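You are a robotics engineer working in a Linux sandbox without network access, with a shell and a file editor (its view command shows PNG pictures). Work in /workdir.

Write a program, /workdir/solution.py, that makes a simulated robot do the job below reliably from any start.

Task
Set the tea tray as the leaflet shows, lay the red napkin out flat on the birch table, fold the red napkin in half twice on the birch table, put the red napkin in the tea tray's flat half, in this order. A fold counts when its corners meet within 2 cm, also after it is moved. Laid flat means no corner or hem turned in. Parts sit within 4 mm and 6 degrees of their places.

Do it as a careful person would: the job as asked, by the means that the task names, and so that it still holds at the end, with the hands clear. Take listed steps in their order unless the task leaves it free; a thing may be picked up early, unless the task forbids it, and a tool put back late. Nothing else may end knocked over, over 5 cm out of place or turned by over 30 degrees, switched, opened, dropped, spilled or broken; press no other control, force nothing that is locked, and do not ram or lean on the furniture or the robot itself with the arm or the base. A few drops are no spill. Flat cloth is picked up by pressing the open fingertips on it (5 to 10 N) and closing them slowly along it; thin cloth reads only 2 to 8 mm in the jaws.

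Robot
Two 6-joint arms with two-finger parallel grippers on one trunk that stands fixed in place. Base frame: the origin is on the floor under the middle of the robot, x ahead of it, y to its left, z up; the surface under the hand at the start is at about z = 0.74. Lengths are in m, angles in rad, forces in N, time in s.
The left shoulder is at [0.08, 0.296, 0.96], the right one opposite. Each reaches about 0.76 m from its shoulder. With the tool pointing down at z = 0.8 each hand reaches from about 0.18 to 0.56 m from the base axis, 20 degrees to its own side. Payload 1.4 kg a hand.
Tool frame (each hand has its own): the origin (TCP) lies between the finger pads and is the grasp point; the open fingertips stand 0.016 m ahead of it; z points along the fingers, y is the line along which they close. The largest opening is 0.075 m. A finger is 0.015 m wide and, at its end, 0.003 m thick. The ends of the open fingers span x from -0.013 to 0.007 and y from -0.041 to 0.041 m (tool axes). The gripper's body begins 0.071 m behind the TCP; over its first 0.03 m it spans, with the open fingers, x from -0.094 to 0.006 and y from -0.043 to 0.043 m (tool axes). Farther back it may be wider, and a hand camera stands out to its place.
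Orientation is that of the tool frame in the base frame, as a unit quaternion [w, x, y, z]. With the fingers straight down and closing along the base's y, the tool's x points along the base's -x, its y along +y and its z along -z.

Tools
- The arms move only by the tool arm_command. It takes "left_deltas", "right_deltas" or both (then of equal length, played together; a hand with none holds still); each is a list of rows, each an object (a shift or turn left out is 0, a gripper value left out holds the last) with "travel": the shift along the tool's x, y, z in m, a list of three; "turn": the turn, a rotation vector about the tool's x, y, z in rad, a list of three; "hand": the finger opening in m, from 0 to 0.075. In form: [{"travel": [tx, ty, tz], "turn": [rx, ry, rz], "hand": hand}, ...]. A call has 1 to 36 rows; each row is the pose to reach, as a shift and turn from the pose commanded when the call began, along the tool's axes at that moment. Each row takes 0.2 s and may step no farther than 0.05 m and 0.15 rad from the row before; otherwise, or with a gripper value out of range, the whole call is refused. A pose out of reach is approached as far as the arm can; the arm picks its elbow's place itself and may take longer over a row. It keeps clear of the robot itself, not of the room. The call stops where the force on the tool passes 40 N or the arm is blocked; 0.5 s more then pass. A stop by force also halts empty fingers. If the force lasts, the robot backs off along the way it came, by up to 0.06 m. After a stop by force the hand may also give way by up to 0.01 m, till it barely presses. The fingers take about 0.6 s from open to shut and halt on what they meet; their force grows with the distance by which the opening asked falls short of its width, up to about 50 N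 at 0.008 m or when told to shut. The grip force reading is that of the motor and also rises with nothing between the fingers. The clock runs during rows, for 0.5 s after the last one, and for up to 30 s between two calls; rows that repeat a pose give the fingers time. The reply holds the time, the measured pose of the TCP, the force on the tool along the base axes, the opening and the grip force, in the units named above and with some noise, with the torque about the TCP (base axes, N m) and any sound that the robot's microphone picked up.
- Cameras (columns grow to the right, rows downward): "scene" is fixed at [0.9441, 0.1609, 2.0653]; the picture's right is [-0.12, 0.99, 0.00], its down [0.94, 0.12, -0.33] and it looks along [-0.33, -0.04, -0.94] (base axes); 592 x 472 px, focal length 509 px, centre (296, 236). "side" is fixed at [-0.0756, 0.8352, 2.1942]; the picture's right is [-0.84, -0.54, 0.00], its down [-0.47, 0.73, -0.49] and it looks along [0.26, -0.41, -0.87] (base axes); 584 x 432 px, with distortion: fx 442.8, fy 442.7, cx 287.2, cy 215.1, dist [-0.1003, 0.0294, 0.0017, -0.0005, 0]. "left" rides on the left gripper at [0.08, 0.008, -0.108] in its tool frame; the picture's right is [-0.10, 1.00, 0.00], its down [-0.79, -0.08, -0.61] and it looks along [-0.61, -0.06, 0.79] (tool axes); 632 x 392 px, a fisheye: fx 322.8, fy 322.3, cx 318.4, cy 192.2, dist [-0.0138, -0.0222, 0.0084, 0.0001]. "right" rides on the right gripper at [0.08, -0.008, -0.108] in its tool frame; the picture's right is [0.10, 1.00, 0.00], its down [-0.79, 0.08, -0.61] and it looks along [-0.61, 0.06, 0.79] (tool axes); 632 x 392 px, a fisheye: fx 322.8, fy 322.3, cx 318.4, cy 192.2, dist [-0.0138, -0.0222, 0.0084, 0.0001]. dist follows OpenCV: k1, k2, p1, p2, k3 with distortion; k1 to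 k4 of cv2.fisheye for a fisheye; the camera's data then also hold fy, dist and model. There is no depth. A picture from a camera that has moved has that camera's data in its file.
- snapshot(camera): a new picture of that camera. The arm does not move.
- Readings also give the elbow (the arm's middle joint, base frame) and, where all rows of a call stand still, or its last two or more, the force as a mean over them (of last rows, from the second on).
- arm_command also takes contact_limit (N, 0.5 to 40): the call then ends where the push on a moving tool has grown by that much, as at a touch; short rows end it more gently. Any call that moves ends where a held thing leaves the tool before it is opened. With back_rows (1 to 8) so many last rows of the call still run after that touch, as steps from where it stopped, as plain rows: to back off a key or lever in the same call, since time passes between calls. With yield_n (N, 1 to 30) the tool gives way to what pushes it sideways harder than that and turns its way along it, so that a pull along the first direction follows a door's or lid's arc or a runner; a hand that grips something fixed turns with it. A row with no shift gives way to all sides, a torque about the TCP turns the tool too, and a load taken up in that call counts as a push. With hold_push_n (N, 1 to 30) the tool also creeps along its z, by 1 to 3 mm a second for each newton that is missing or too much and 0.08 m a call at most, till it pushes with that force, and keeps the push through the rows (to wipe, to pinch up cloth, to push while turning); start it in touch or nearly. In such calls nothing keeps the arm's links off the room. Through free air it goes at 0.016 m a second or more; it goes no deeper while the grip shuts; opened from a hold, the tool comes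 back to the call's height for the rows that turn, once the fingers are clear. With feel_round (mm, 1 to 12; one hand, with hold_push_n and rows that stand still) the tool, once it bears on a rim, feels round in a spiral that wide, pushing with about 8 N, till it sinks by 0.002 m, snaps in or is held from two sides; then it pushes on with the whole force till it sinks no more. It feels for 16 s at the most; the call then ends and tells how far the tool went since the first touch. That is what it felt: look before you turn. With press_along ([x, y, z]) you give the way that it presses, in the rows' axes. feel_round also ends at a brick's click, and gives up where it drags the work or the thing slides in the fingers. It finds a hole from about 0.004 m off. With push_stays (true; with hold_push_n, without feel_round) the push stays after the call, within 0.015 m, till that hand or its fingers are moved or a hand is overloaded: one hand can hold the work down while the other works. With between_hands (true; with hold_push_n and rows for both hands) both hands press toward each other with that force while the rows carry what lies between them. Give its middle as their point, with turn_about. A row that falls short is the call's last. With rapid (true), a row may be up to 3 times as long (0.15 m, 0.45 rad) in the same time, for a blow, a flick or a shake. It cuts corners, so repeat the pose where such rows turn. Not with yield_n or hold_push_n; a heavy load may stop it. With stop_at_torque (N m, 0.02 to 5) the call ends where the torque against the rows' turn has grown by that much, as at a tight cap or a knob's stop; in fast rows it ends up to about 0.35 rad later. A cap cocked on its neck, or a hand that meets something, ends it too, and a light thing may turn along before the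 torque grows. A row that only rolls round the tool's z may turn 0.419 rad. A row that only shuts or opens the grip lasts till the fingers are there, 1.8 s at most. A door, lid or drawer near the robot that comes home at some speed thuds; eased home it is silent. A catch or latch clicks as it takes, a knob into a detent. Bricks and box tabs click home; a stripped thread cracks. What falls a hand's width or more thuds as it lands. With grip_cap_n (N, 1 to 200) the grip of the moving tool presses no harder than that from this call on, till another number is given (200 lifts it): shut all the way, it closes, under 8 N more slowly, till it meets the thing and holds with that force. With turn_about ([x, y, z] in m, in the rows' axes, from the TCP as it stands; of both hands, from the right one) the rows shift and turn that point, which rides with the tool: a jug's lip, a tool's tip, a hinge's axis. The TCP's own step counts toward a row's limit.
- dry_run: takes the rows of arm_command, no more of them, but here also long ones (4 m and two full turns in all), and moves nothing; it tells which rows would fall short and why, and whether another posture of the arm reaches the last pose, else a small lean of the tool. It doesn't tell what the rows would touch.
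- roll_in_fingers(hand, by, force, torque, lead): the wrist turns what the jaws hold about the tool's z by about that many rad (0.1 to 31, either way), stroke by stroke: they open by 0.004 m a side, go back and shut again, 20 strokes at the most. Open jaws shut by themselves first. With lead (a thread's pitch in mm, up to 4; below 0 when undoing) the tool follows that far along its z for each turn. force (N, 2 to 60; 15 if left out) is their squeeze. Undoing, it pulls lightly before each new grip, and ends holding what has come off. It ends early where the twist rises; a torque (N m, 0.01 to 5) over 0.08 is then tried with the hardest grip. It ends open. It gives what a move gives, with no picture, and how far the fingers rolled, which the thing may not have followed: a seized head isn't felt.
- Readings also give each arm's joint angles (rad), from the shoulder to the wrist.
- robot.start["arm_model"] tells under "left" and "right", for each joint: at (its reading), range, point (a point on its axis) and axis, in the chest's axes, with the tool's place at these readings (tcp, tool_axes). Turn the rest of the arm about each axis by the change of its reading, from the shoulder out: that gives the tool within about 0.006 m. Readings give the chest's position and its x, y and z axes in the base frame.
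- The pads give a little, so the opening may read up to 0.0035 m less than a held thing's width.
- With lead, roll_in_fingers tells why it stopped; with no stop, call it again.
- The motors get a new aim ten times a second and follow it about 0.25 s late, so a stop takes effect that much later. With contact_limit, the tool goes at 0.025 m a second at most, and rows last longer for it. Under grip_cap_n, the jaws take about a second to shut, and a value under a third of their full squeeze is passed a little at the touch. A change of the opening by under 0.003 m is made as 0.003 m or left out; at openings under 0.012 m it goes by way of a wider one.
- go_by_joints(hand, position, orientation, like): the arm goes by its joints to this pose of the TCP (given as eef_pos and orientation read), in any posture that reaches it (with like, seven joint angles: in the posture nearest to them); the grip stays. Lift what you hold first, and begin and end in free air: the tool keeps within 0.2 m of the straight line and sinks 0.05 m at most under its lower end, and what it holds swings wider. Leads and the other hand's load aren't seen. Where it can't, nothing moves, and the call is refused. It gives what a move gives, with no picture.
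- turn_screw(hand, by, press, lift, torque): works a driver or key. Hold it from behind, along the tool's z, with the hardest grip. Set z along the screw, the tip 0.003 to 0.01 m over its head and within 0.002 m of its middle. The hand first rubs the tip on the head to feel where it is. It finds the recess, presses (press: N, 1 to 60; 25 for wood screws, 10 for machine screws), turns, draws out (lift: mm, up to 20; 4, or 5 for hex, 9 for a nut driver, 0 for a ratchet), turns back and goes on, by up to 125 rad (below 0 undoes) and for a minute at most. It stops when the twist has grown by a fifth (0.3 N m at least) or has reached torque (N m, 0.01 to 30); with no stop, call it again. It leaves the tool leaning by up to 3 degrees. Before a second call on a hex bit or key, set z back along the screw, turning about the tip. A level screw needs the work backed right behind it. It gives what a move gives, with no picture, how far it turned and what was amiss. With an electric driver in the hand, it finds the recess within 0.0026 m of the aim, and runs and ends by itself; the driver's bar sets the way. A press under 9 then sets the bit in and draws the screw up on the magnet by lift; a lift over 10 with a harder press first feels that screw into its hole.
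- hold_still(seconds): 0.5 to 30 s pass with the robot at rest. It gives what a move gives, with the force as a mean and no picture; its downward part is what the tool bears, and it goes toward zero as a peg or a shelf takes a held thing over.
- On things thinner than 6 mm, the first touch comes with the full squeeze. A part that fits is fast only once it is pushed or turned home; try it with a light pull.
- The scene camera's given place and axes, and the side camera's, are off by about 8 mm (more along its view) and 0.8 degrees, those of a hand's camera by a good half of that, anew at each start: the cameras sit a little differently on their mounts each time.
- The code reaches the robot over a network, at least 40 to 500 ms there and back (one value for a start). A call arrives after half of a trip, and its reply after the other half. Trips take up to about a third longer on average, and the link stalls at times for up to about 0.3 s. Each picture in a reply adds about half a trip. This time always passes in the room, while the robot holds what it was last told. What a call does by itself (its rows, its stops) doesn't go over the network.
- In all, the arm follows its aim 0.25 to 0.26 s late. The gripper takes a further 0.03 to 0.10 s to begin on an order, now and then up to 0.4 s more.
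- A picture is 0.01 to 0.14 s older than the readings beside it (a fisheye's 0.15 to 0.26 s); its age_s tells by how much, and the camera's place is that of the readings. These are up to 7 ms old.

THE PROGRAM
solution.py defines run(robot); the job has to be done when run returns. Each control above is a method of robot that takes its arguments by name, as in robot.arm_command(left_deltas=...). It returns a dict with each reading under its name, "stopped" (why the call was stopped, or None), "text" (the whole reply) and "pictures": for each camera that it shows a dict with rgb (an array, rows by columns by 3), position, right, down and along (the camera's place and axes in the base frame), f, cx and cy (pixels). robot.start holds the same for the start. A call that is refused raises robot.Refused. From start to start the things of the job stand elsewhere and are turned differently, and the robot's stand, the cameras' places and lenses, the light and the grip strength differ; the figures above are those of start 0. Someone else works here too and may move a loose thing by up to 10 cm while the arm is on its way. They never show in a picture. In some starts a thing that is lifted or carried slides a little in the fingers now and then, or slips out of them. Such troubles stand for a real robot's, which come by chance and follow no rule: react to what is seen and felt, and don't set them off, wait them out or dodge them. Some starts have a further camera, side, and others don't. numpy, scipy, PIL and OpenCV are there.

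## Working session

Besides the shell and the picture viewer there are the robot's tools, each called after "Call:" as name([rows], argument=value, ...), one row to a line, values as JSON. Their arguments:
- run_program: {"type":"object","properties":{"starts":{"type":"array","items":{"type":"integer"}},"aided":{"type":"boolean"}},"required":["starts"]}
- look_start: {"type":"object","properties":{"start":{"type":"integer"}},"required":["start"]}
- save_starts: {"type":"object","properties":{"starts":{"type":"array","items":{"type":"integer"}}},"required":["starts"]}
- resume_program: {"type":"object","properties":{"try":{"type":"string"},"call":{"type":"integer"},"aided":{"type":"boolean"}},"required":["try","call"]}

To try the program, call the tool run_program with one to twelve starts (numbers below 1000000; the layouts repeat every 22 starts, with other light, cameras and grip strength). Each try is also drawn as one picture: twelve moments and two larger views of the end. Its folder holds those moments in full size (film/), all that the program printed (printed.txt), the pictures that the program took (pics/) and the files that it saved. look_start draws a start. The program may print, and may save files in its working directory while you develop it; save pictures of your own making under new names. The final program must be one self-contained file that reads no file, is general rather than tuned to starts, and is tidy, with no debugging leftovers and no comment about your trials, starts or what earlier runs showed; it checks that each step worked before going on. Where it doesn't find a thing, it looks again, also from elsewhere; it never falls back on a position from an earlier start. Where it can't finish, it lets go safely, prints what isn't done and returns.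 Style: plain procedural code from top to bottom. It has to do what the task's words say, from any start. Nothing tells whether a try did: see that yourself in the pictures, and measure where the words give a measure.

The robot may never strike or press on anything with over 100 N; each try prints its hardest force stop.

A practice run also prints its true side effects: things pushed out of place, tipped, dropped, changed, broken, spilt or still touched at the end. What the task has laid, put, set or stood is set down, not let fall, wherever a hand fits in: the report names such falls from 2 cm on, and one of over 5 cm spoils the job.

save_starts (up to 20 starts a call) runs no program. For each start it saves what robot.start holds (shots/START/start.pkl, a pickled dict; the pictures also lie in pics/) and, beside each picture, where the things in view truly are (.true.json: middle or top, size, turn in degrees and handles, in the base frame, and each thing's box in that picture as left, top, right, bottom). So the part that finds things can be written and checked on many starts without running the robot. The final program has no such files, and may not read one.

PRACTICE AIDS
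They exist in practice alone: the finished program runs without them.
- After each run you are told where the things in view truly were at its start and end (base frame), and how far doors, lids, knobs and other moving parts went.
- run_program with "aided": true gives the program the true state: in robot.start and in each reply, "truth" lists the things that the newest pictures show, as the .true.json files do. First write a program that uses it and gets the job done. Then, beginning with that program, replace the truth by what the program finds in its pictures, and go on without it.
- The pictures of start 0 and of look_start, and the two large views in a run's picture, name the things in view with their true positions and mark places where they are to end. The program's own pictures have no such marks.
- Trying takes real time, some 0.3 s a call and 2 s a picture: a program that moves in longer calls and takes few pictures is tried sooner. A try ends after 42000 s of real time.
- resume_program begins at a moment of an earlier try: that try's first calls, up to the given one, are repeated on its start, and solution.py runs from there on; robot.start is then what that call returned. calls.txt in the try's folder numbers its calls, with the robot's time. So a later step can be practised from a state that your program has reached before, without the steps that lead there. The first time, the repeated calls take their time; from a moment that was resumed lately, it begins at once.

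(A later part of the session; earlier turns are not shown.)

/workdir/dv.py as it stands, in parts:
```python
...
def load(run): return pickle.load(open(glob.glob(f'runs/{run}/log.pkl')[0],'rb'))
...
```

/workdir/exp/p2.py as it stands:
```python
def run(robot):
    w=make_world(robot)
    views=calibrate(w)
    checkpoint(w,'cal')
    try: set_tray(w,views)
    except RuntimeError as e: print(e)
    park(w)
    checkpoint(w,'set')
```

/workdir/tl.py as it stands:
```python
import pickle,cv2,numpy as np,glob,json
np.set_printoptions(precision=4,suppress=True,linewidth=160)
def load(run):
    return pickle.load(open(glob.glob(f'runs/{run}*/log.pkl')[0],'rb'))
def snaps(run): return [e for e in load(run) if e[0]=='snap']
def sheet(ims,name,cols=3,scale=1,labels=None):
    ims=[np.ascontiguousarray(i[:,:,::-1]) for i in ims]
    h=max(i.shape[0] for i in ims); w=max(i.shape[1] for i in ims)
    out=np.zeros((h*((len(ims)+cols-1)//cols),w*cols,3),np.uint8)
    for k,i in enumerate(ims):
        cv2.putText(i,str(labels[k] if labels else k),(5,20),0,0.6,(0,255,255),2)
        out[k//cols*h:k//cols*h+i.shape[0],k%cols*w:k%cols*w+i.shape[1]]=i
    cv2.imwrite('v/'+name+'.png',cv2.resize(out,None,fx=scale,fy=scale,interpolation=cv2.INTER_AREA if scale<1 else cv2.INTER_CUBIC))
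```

Call:
run_program(starts=[1,6,7,12], aided=true)

```text
start 1: the program ran to its end; ended at 457 s after 324 calls; force stops 0; side effects: none; picture: runs/011_start1/film.png
truly, at the start (base frame, m): wooden tea tray middle [0.597, 0.328, 0.751], turned -90.0 degrees; tea cup middle [0.407, 0.533, 0.784], turned 14.0 degrees; mint tea tin middle [0.441, 0.246, 0.778], turned -9.0 degrees; sugar pot middle [0.429, 0.168, 0.77], turned 73.0 degrees; tea infuser middle [0.415, 0.41, 0.775], turned -90.0 degrees; cup lid middle [0.415, 0.32, 0.763], turned -90.0 degrees; sugar pot lid middle [0.392, 0.089, 0.757], turned -18.0 degrees; red napkin middle [0.475, -0.276, 0.756], its own corners [[0.496, -0.175, 0.761], [0.502, -0.27, 0.741], [0.552, -0.415, 0.761], [0.412, -0.248, 0.741]], 36% lying open; birch table top [0.73, 0.12, 0.74], turned -90.0 degrees; tea tray's flat half top [0.598, 0.251, 0.745], turned -90.0 degrees; drying board middle [0.415, 0.29, 0.744], turned -90.0 degrees
truly, at the end (base frame, m): wooden tea tray middle [0.597, 0.328, 0.751], turned -90.0 degrees; tea cup middle [0.407, 0.533, 0.784], turned 14.0 degrees; mint tea tin middle [0.582, 0.452, 0.785], turned 17.0 degrees; sugar pot middle [0.429, 0.168, 0.77], turned 73.0 degrees; tea infuser middle [0.415, 0.41, 0.775], turned -90.0 degrees; cup lid middle [0.415, 0.32, 0.763], turned -90.0 degrees; sugar pot lid middle [0.392, 0.089, 0.757], turned -18.0 degrees; red napkin middle [0.475, -0.276, 0.756], its own corners [[0.496, -0.175, 0.761], [0.502, -0.27, 0.741], [0.552, -0.415, 0.761], [0.412, -0.248, 0.741]], 36% lying open; birch table top [0.73, 0.12, 0.74], turned -90.0 degrees; tea tray's flat half top [0.598, 0.251, 0.745], turned -90.0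 degrees; moisture meter middle [0.35, -0.667, 0.91], turned 90.0 degrees; copper watering jug middle [0.138, -0.731, 0.962], turned -70.0 degrees; drying board middle [0.415, 0.29, 0.744], turned -90.0 degrees; soaking bowl middle [-0.07, -0.68, 0.928], turned 90.0 degrees; seed jar lid middle [0.01, -0.85, 0.984], turned 90.0 degrees

start 6: the program ran to its end; ended at 523 s after 355 calls; force stops 0; side effects: none; picture: runs/011_start6/film.png
truly, at the start (base frame, m): wooden tea tray middle [0.61, 0.33, 0.751], turned -90.0 degrees; tea cup middle [0.418, 0.569, 0.784], turned 83.0 degrees; mint tea tin middle [0.469, 0.303, 0.775], turned 174.0 degrees; sugar pot middle [0.415, 0.204, 0.77], turned -90.0 degrees; tea infuser middle [0.383, 0.462, 0.775], turned -169.0 degrees; cup lid middle [0.362, 0.288, 0.76], turned -29.0 degrees; sugar pot lid middle [0.367, 0.085, 0.754], turned -91.0 degrees; red napkin middle [0.483, -0.254, 0.759], its own corners [[0.546, -0.15, 0.754], [0.512, -0.265, 0.741], [0.498, -0.401, 0.766], [0.389, -0.182, 0.741]], 32% lying open; birch table top [0.73, 0.17, 0.74], turned -90.0 degrees; tea tray's flat half top [0.61, 0.254, 0.745], turned -90.0 degrees; drying board middle [0.415, 0.34, 0.744], turned -90.0 degrees
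truly, at the end (base frame, m): wooden tea tray middle [0.61, 0.33, 0.751], turned -90.0 degrees; tea cup middle [0.418, 0.569, 0.784], turned 83.0 degrees; mint tea tin middle [0.661, 0.471, 0.78], turned 165.0 degrees; sugar pot middle [0.662, 0.392, 0.767], turned -66.0 degrees; tea infuser middle [0.383, 0.462, 0.775], turned -169.0 degrees; cup lid middle [0.362, 0.288, 0.76], turned -29.0 degrees; sugar pot lid middle [0.367, 0.085, 0.754], turned -91.0 degrees; red napkin middle [0.483, -0.254, 0.759], its own corners [[0.546, -0.15, 0.754], [0.512, -0.265, 0.741], [0.498, -0.401, 0.766], [0.389, -0.182, 0.741]], 32% lying open; birch table top [0.73, 0.17, 0.74], turned -90.0 degrees; tea tray's flat half top [0.61, 0.254, 0.745], turned -90.0 degrees; moisture meter middle [0.35, -0.617, 0.91], turned 90.0 degrees; copper watering jug middle [0.138, -0.681, 0.962], turned -70.0 degrees; drying board middle [0.415, 0.34, 0.744], turned -90.0 degrees; soaking bowl middle [-0.07, -0.63, 0.928], turned 90.0 degrees; seed jar lid middle [0.01, -0.8, 0.984], turned 90.0 degrees; seed jar middle [0.01, -0.8, 0.944], turned 90.0 degrees

start 7: the program ran to its end; ended at 498 s after 296 calls; force stops 2, the hardest at 46 N; side effects: none; picture: runs/011_start7/film.png
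truly, at the start (base frame, m): wooden tea tray middle [0.664, 0.275, 0.751], turned -96.0 degrees; tea cup middle [0.444, 0.467, 0.784], turned -176.0 degrees; mint tea tin middle [0.41, 0.175, 0.775], turned -36.0 degrees; sugar pot middle [0.465, 0.104, 0.77], turned -90.0 degrees; tea infuser middle [0.406, 0.366, 0.771], turned 122.0 degrees; cup lid middle [0.468, 0.256, 0.763], turned -102.0 degrees; sugar pot lid middle [0.448, -0.021, 0.754], turned 94.0 degrees; red napkin middle [0.521, -0.326, 0.76], its own corners [[0.564, -0.221, 0.749], [0.545, -0.319, 0.741], [0.541, -0.467, 0.778], [0.465, -0.267, 0.741]], 32% lying open; birch table top [0.78, 0.07, 0.74], turned -90.0 degrees; tea tray's flat half top [0.656, 0.199, 0.745], turned -96.0 degrees; drying board middle [0.465, 0.24, 0.744], turned -90.0 degrees
truly, at the end (base frame, m): wooden tea tray middle [0.666, 0.286, 0.751], turned -96.0 degrees; tea cup middle [0.444, 0.467, 0.784], turned -176.0 degrees; mint tea tin middle [0.731, 0.414, 0.781], turned 27.0 degrees; sugar pot middle [0.465, 0.104, 0.77], turned -90.0 degrees; tea infuser middle [0.406, 0.366, 0.771], turned 122.0 degrees; cup lid middle [0.468, 0.256, 0.763], turned -102.0 degrees; sugar pot lid middle [0.448, -0.021, 0.754], turned 94.0 degrees; red napkin middle [0.521, -0.326, 0.76], its own corners [[0.564, -0.221, 0.749], [0.545, -0.319, 0.741], [0.541, -0.467, 0.778], [0.465, -0.267, 0.741]], 32% lying open; birch table top [0.78, 0.07, 0.74], turned -90.0 degrees; tea tray's flat half top [0.659, 0.21, 0.745], turned -96.0 degrees; moisture meter middle [0.4, -0.717, 0.91], turned 90.0 degrees; copper watering jug middle [0.188, -0.781, 0.962], turned -70.0 degrees; soaking bowl middle [-0.02, -0.73, 0.928],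 turned 90.0 degrees; drying board middle [0.465, 0.24, 0.744], turned -90.0 degrees

start 12: the program ran to its end; ended at 200 s after 118 calls; force stops 0; side effects: none; picture: runs/011_start12/film.png
truly, at the start (base frame, m): wooden tea tray middle [0.563, 0.294, 0.751], turned -92.0 degrees; tea cup middle [0.416, 0.553, 0.781], turned -53.0 degrees; mint tea tin middle [0.342, 0.226, 0.778], turned -7.0 degrees; sugar pot middle [0.313, 0.157, 0.767], turned -17.0 degrees; tea infuser middle [0.391, 0.425, 0.775], turned 56.0 degrees; cup lid middle [0.365, 0.32, 0.763], turned -90.0 degrees; sugar pot lid middle [0.315, 0.083, 0.754], turned 167.0 degrees; red napkin middle [0.453, -0.321, 0.757], its own corners [[0.495, -0.205, 0.766], [0.474, -0.309, 0.741], [0.489, -0.489, 0.741], [0.329, -0.26, 0.741]], 38% lying open; birch table top [0.68, 0.12, 0.74], turned -90.0 degrees; tea tray's flat half top [0.56, 0.218, 0.745], turned -92.0 degrees; drying board middle [0.365, 0.29, 0.744], turned -90.0 degrees
truly, at the end (base frame, m): wooden tea tray middle [0.563, 0.294, 0.751], turned -92.0 degrees; tea cup middle [0.416, 0.553, 0.781], turned -53.0 degrees; mint tea tin middle [0.615, 0.433, 0.781], turned 52.0 degrees; sugar pot middle [0.313, 0.157, 0.767], turned -17.0 degrees; tea infuser middle [0.391, 0.425, 0.775], turned 56.0 degrees; cup lid middle [0.365, 0.32, 0.763], turned -90.0 degrees; sugar pot lid middle [0.315, 0.083, 0.754], turned 167.0 degrees; red napkin middle [0.453, -0.321, 0.757], its own corners [[0.495, -0.205, 0.766], [0.474, -0.309, 0.741], [0.489, -0.489, 0.741], [0.329, -0.26, 0.741]], 38% lying open; birch table top [0.68, 0.12, 0.74], turned -90.0 degrees; tea tray's flat half top [0.56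, 0.218, 0.745], turned -92.0 degrees; moisture meter middle [0.3, -0.667, 0.91], turned 90.0 degrees; copper watering jug middle [0.088, -0.731, 0.962], turned -70.0 degrees; drying board middle [0.365, 0.29, 0.744], turned -90.0 degrees; soaking bowl middle [-0.12, -0.68, 0.928], turned 90.0 degrees; seedling tray middle [0.57, -0.71, 0.934], turned 90.0 degrees
```

```bash
cd /workdir; ls runs | tail -5; grep -v candidate runs/011_start12/dbg.txt | sed -n '/CHECKPOINT cal/,$p' | cut -c1-170; echo; grep -v candidate runs/011_start6/dbg.txt | sed -n '/CHECKPOINT cal/,$p' | cut -c1-150 | grep -v settle | head -70
```

```text
010_start9
011_start1
011_start12
011_start6
011_start7
CHECKPOINT cal call 31 t 60.4
== mint tea tin 60.4
  plan mint tea tin 1.0 [ 25. -45.]
  look 35 [  0.91 153.     0.76  51.  ] [-0.6 -4.1 -2.8  4.1 -2.5 -7.8  1.5 -0.4  2.4]
  plan mint tea tin 1.0 [ 25. -44.]
    settle {'left': (1.7, 0.4)}
  look 39 [  0.95 138.     0.64  43.  ] [-1.  -4.6 -3.3  6.2 -5.1 -8.1  0.7 -0.3 -0.3]
    settle {'left': (1.3, 0.3)}
  look 44 [  0.95 118.     0.51  31.  ] [ -2.9  -5.7  -4.1  10.2 -10.8  -9.1   0.5  -0.3  -0.8]
    settle {'left': (1.4, 0.3)}
    settle {'left': (0.9, 0.2)}
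  gripped 0.0474 ([0.342, 0.226, 0.778], 0)
  look 54 [  0.95 119.     0.53  37.  ] [ -2.9  -5.5  -3.9  10.2  -8.9 -11.3  -0.   -0.3  -0.4]
    held [16.7 -0.2 42.7] [-24.6  -0. ]
    settle {'left': (4.7, 1.2)}
    settle {'left': (0.8, 0.0)}
  look 60 [  0.96 110.     0.48  19.  ] [-2.6  0.9 -1.9  7.2 -1.8  2.8  0.   0.5  1.1]
    held [13.8 -0.4 57.5] [-5.6 -0. ]
  over [14.  -3.3 23.3] 20.4 ([0.627, 0.427, 0.81], 1)
  !! 61 114.9 ["left hand out of reach, approached as far as the arm can: row 4 (row 4: the arm can't take that pose from this posture; short by 0.003 m and 0.052 rad)"]
    settle {'left': (10.2, 15.8)}
  !! 64 118.3 ["left hand out of reach, approached as far as the arm can: row 2 (row 2: the arm can't take that pose from this posture; short by 0.003 m and 0.052 rad)"]
    settle {'left': (10.6, 15.7)}
  !! 66 120.6 ["left hand out of reach, approached as far as the arm can: row 2 (row 2: the arm can't take that pose from this posture; short by 0.004 m and 0.052 rad)"]
    settle {'left': (11.7, 14.9)}
  look 69 [ 0.26 29.    0.38 11.  ] [-1.2 -4.   2.9  6.4 -2.6  0.2 -0.1  0.1  0.6]
    held [ 3.9 -0.2 68.2] [9.5 0.1]
  over [21.   1.4  5.9] 30.1 ([0.613, 0.43, 0.8], 5)
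  !! 70 124.7 ["left hand out of reach, approached as far as the arm can: row 2 (row 2: the arm can't take that pose from this posture; short by 0.004 m and 0.052 rad)"]
    settle {'left': (17.8, 30.1)}
  !! 72 127.0 ["left hand out of reach, approached as far as the arm can: row 2 (row 2: the arm can't take that pose from this posture; short by 0.002 m and 0.052 rad)"]
    settle {'left': (18.4, 30.0)}
  !! 74 129.2 ["left hand out of reach, approached as far as the arm can: row 2 (row 2: the arm can't take that pose from this posture; short by 0.003 m and 0.052 rad)"]
    settle {'left': (25.4, 28.6)}
  look 76 [ 0.32 35.    0.38 11.  ] [-1.3 -4.4  4.4  7.9 -3.1  0.2 -0.2  0.   0.8]
    held [12.4 -0.1 73.8] [-7.3 -0. ]
  over [ 8.5 -1.3 -9.1] 11.6 ([0.607, 0.429, 0.794], 7)
  !! 77 132.1 ["left hand out of reach, approached as far as the arm can: row 2 (row 2: the arm can't take that pose from this posture; short by 0.007 m and 0.052 rad)"]
    settle {'left': (19.8, 12.7)}
  !! 79 134.4 ["left hand out of reach, approached as far as the arm can: row 2 (row 2: the arm can't take that pose from this posture; short by 0.005 m and 0.052 rad)"]
    settle {'left': (25.5, 11.4)}
  !! 81 136.6 ["left hand out of reach, approached as far as the arm can: row 2 (row 2: the arm can't take that pose from this posture; short by 0.008 m and 0.052 rad)"]
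    settle {'left': (18.1, 12.2)}
  look 84 [ 0.27 29.    0.5  15.  ] [-1.8 -4.   0.4 15.6  0.8  5.1  0.1  0.2 -1.7]
    held [ 8.2 -0.3 84.9] [ 5.8 -0. ]
  over [13.1  0.8 -8.9] 25.0 ([0.608, 0.429, 0.803], 6)
  !! 85 140.8 ["left hand out of reach, approached as far as the arm can: row 2 (row 2: the arm can't take that pose from this posture; short by 0.003 m and 0.035 rad)"]
  down -8.8 None [0.2, -0.4, 1.6]
  !! 87 143.1 ["left hand out of reach, approached as far as the arm can: row 2 (row 2: the arm can't take that pose from this posture; short by 0.007 m and 0.0 rad)"]
  look 90 [ 0.41 45.    0.7  19.  ] [-0.7 -5.2  1.1  7.5 -1.8  1.2  0.2  0.1 -0.3]
== mint tea tin 145.5
  !! 91 147.7 ["left hand out of reach, approached as far as the arm can: row 1 (row 1: the arm can't take that pose from this posture; short by 0.011 m and 0.0 rad)"]
  look 94 [ 0.73 75.    0.69 86.  ] [-2.4  0.  -0.4 -3.   2.  -1.5 -1.5 -0.6  1. ]
  look 96 [  0.89  40.     0.84 130.  ] [-0.7 -1.5  0.3  0.6  1.9  1.8 -0.5 -0.1 -0.8]
  look 98 [  0.75 183.     0.7   81.  ] [ 0.9  0.2  1.1 -0.9 -1.3  2.3 -0.1  0.4 -0.5]
== mint tea tin 156.8
  look 102 [ 0.79 74.    0.7  85.  ] [-1.5 -0.3 -1.1 -4.1  3.  -3.2  0.1 -0.2  1.3]
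  look 104 [  0.87  39.     0.86 132.  ] [-0.7 -1.4  0.3  0.2  2.3  1.6 -0.3 -0.1 -0.4]
  look 106 [  0.76 184.     0.69  79.  ] [ 0.9  0.1  0.8  0.8 -1.7  2.9  0.1  0.3 -0.6]
== mint tea tin 174.9
  plan mint tea tin 1.07 [25. 14.]
  look 110 [ 0.94 82.    0.57 25.  ] [-0.4  1.1 -3.3  5.3  6.   1.9  0.1  0.5 -0.1]
  plan mint tea tin 1.07 [25. 14.]
    settle {'left': (4.9, 0.9)}
    settle {'left': (0.8, 0.2)}
  look 117 [ 0.92 82.    0.45 19.  ] [-1.3  1.9 -2.  -1.7 -1.   2.7  0.1  0.3  0.6]
the mint tea tin could not be set in its place
CHECKPOINT set call 118 t 200.1

CHECKPOINT cal call 31 t 64.0
== mint tea tin 64.0
  plan mint tea tin 1.01 [40.  1.]
  look 35 [  0.84 175.     0.96  49.  ] [-0.5 -1.3  4.2  1.9  0.1 -1.1  0.8  0.3  0.4]
  plan mint tea tin 1.01 [40.  1.]
  look 39 [  0.87 156.     0.98  57.  ] [ 0.3 -1.   5.4  0.4  0.9 -1.9  0.8  0.1  0.9]
  look 47 [  0.88 140.     0.98  52.  ] [-0.  -0.8  7.6 -0.7 -0.4 -1.5  0.5  0.1  0.2]
  gripped 0.0475 ([0.469, 0.303, 0.775], 15)
  look 57 [  0.88 175.     0.86  72.  ] [ 0.5 -5.9 10.1  3.1  0.2 -2.4  0.6  0.1 -1.3]
    held [31.   0.3 35.7] [-43.5   0.1]
  look 63 [  0.96 117.     0.5   22.  ] [-3.2 -2.   6.5  2.  -1.6 -1.4 -0.7  0.1  2.5]
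    held [26.4  0.7 40.2] [-43.4   0.1]
  over [ 5.9  0.  32.6] 0.2 ([0.661, 0.468, 0.812], 10)
  look 73 [  0.92 105.     0.47  20.  ] [-2.8 -2.6  6.4  3.2 -0.1 -1.1 -0.7  0.   1.6]
    held [22.8  1.2 44.7] [-43.5   0.2]
  over [ 6.   3.1 12.7] 0.2 ([0.655, 0.469, 0.792], 10)
  look 81 [  0.95 112.     0.46  21.  ] [-0.9 -4.2  5.4  4.3  2.8 -1.4 -0.6 -0.1  0.1]
    held [26.2  0.7 40. ] [-43.5   0.2]
  over [-4.9 -0.7 15.1] 0.4 ([0.65, 0.467, 0.795], 11)
  look 90 [  0.93 110.     0.5   22.  ] [-2.2 -2.5  5.1  1.8  1.2 -1.6 -0.6  0.   0.7]
    held [29.   0.4 43.6] [-33.    0.1]
  over [ 2.1 -1.3 11.4] 14.5 ([0.656, 0.466, 0.795], 11)
  down 1.2 stopped in row 11 (left hand): the force on the tool changed by as much as was asked; the commanded pose now lies on the row's line, as far
  look 97 [ 0.89 73.    0.57 26.  ] [-2.5 -0.7  0.7  1.3 -1.9 -0.9 -0.1  0.1 -0.5]
    seated? [6.4 3.3 1.1] 11.5
== mint tea tin 163.2
  plan mint tea tin 0.52 [40. 46.]
  look 101 [ 0.72 21.    0.67 29.  ] [-2.   0.4  0.6 -0.9 -2.5 -0.8 -0.2  0.2 -0.1]
  plan mint tea tin 0.68 [40. 47.]
  look 108 [ 0.95 78.    0.52 21.  ] [-4.4 -1.7  1.6  1.7 -1.2  1.9 -0.4  0.3  0.3]
  look 116 [  0.97 105.     0.34  10.  ] [-4.5 -0.8  2.7 -0.6  0.5  0.2 -0.5  0.2  0.4]
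  gripped 0.0475 ([0.663, 0.468, 0.78], 13)
  look 127 [ 0.93 97.    0.45 13.  ] [-3.3 -0.7  1.4  0.8  1.4  2.9 -0.3  0.2 -0. ]
  look 133 [  0.88 100.     0.5   19.  ] [ 0.3 -1.5  1.7  4.9  2.6 -2.  -0.1 -0.2 -0.9]
    held [30.3  0.3 41.4] [-44.2   0.1]
  over [-5.3  0.8 15.8] 11.0 ([0.661, 0.472, 0.796], 2)
  look 141 [  0.92 104.     0.47  21.  ] [-0.  -4.1  3.2  5.4  1.2 -2.2 -0.3 -0.2  0.1]
    held [28.3 -0.2 48.1] [-33.8   0. ]
  over [8.6 1.4 8.5] 14.2 ([0.662, 0.469, 0.792], 11)
  look 151 [  0.94 102.     0.49  22.  ] [ 0.  -0.4  0.6  1.5 -0.2 -1.9  0.  -0.2 -1.1]
    held [31.6  0.6 49.7] [-32.5   0.1]
  over [-5.2 -1.3 13.5] 1.5 ([0.659, 0.469, 0.801], 3)
  look 160 [  0.94 101.     0.55  24.  ] [-0.4  0.2 -0.5 -1.  -0.5 -0.7  0.1 -0.1 -0.6]
  over [-5.4 -1.2 13.5] 1.5 ([0.665, 0.47, 0.803], 5)
  down -2.3 None [-1.0, -0.3, 1.3]
  look 166 [ 0.92 68.    0.67 31.  ] [-0.7 -1.4 -3.3 -2.  -0.9 -0.9  0.4  0.  -1.4]
    seated? [ 3.3  0.6 -0.6] 0.2
  SET ([0.661, 0.471, 0.78], 14)
== sugar pot 253.9
  plan sugar pot 0.25 [ 35. -15.]
  look 170 [  0.79 219.     0.5   46.  ] [-0.9 -5.2  5.6  3.8  2.4 -4.3  0.7 -0.2  3.7]
  plan sugar pot 0.27 [ 30. -15.]
  look 177 [  0.77 210.     0.52  48.  ] [-1.5 -3.8  6.9  1.8  1.2 -3.8  0.6  0.   1. ]
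  look 185 [  0.78 210.     0.41  32.  ] [ 0.5 -3.2  8.6  2.9  4.8 -4.5  0.7  0.1 -1.2]
  gripped 0.041 ([0.415, 0.204, 0.77], 0)
  look 193 [  0.79 209.     0.55  46.  ] [ 1.3 -3.5  8.2  4.1  1.1 -3.6  1.   0.1 -2.8]
    held [15.4 -0.4 34.4] [-28.7  -0.1]
  look 203 [  0.62 104.     0.55  28.  ] [-1.7  1.4  2.5  0.5 -1.1 -0.7 -0.3  0.1 -0. ]
    held [14.9 -0.3 34.7] [-28.5   0.1]
  over [ 3.3 -1.4 39.2] 1.4 ([0.664, 0.39, 0.806], 1)
  look 212 [ 0.55 86.    0.47 22.  ] [-2.   1.8  3.  -1.1 -1.4 -0.5 -0.4  0.1  0.6]
    held [16.7  0.  32.7] [-31.    0.2]
  over [-0.1  0.1 14.8] 2.7 ([0.663, 0.391, 0.781], 1)
  look 223 [ 0.58 91.    0.49 24.  ] [-2.1 -0.   3.9  3.2  0.1  0.2 -0.4  0.1 -0.5]
    held [14.1 -0.2 35.7] [-28.5   0.2]
  over [ 2.9  1.8 11.2] 2.8 ([0.661, 0.392, 0.779], 2)
  look 232 [ 0.58 91.    0.48 22.  ] [-1.1  1.6  2.5 -0.8  1.   1.  -0.3  0.1  0.3]
    held [14.7 -0.2 35. ] [-28.5   0.1]
  over [-1.   1.3 16.8] 0.2 ([0.659, 0.392, 0.784], 1)
  down 9.3 stopped in row 5 (left hand): the force on the tool changed by as much as was asked; the commanded pose now lies on the row's line, as far 
```

```bash
cd /workdir && cat > t18.py <<'EOF'
from dv import *
ims=[];L=[]
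for run,calls in (('011_start12',(44,54,60)),('011_start6',(57,63,73)),('011_start6',(97,203,212))):
    log=load(run)
    for c in calls:
        im=log[c][2]['pictures']['left']['rgb'][0:300,130:530]
        ims.append((255*(im/255.)**0.7).astype(np.uint8)); L.append(c)
sheet(ims,'a',3,1.5,L)
EOF
python3 t18.py; grep -A3 -E "look (54|60) " runs/011_start12/dbg.txt | cut -c1-150;  grep -A3 -E "look (57|63|73) " runs/011_start6/dbg.txt | cut -c1-150; grep -A12 "look 54" runs/011_start12/dbg.txt | head -0; python3 - <<'EOF'
from dv import *
log=load('011_start6')
print(log[91][2]['text'][:700]);print(log[92][2]['text'][:700])
EOF
```

```text
  look 54 [  0.95 119.     0.53  37.  ] [ -2.9  -5.5  -3.9  10.2  -8.9 -11.3  -0.   -0.3  -0.4]
    candidate mint tea tin [0.339 0.228 0.759] 3 12.0 0.94 [ 0.77 43.  ] [  0.   -0.2   1.9   0.5 -45.4]
    candidate mint tea tin [0.341 0.227 0.761] 15 11.3 0.97 [ 0.57 31.  ] [ 0.1 -0.4  0.3  0.2 39.7]
    candidate mint tea tin [0.336 0.231 0.763] 21 11.1 0.88 [ 0.29 17.  ] [-0.1 -0.1  0.1  0.6 -5.6]
--
  look 60 [  0.96 110.     0.48  19.  ] [-2.6  0.9 -1.9  7.2 -1.8  2.8  0.   0.5  1.1]
    candidate mint tea tin [0.629 0.435 0.769] 22 7.6 0.7 [ 0.41 28.  ] [ 0.1 -0.2 -1.  -0.2 20.8]
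    candidate mint tea tin [0.625 0.434 0.769] 10 5.7 0.6 [ 0.24 15.  ] [ 0.8 -0.  -1.   0.2 18.9]
    held [13.8 -0.4 57.5] [-5.6 -0. ]
  look 57 [  0.88 175.     0.86  72.  ] [ 0.5 -5.9 10.1  3.1  0.2 -2.4  0.6  0.1 -1.3]
    candidate mint tea tin [0.453 0.304 0.747] 10 11.9 0.96 [ 0.36 21.  ] [-1.6  0.3  1.2 -1.7  5.7]
    candidate mint tea tin [0.463 0.304 0.744] 5 10.3 0.91 [ 0.38 23.  ] [-0.8 -0.5 -0.7  0.9  7.9]
    candidate mint tea tin [0.472 0.304 0.742] 17 9.6 0.91 [ 0.21 13.  ] [ -0.4   0.4   0.1  -1.2 -29.2]
--
  look 63 [  0.96 117.     0.5   22.  ] [-3.2 -2.   6.5  2.  -1.6 -1.4 -0.7  0.1  2.5]
    candidate mint tea tin [0.671 0.474 0.776] 0 12.4 0.94 [ 0.49 29.  ] [-2.6  0.4  1.6 -0.8 -1. ]
    candidate mint tea tin [0.681 0.477 0.775] 12 10.5 0.85 [ 0.32 20.  ] [ 0.2  0.1 -0.5  0.1 38.9]
    held [26.4  0.7 40.2] [-43.4   0.1]
--
  look 73 [  0.92 105.     0.47  20.  ] [-2.8 -2.6  6.4  3.2 -0.1 -1.1 -0.7  0.   1.6]
    candidate mint tea tin [0.669 0.476 0.756] 0 11.0 0.96 [ 0.38 24.  ] [-0.5  0.5  2.  -0.4  1.8]
    candidate mint tea tin [0.654 0.472 0.753] 15 10.1 0.9 [ 0.35 17.  ] [ 0.9 -0.1  0.3 -0.3 26.6]
    candidate mint tea tin [0.679 0.479 0.755] 21 8.8 0.84 [ 0.23 10.  ] [-0.2  0.  -1.2  0.3 69.7]
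t: 155.9
left_eef_pos: [0.6624, 0.4742, 0.8072]
left_orientation: [0.311, -0.125, 0.941, 0.041]
left_ft_force: [-15.4, -4.7, -0.1]
left_moment: [0.03, -0.08, -0.02]
left_width: 0.0475
left_grip_force: 27.8
left_joint angles: [-0.283, 1.223, 0.0, 0.682, 0.599, 1.559, -0.016]
left_elbow: [0.3169, 0.375, 1.0501]
right_eef_pos: [0.2205, -0.4615, 1.0]
right_orientation: [0.0, 0.386, 0.923, -0.004]
right_ft_force: [0.0, 0.2, 0.4]
right_moment: [-0.03, 0.02, 0.0]
right_width: 0.0749
right_grip_force: 0.1
right_joint angles: [-0.785, -0.005, 0.0, 1.751, 1.393, 1.578, 0.007]
right_elbow: [0.073, -0.3129, 1.2242]
left joints allow a turn about the tool's z of: [2.094, -2.094]
chest position: [0.0002, 
t: 157.7
left_eef_pos: [0.6627, 0.4738, 0.8079]
left_orientation: [0.311, -0.125, 0.941, 0.041]
left_ft_force: [-0.2, 0.5, 1.3]
left_mean force: [-0.75, -0.06, -0.03]
left_moment: [0.01, 0.01, -0.01]
left_width: 0.0684
left_grip_force: 0.1
left_joint angles: [-0.283, 1.222, 0.0, 0.682, 0.599, 1.559, -0.016]
left_elbow: [0.3169, 0.375, 1.0501]
right_eef_pos: [0.2205, -0.4615, 1.0]
right_orientation: [0.0, 0.386, 0.923, -0.004]
right_ft_force: [0.2, 0.0, -0.6]
right_mean force: [-0.39, 0.42, -0.52]
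right_moment: [0.02, -0.01, -0.01]
right_width: 0.0749
right_grip_force: 0.1
right_joint angles: [-0.785, -0.005, 0.0, 1.751, 1.393, 1.578, 0.007]
right_elbow: [0.073, -0.3129, 1.2242]
left joints a
```

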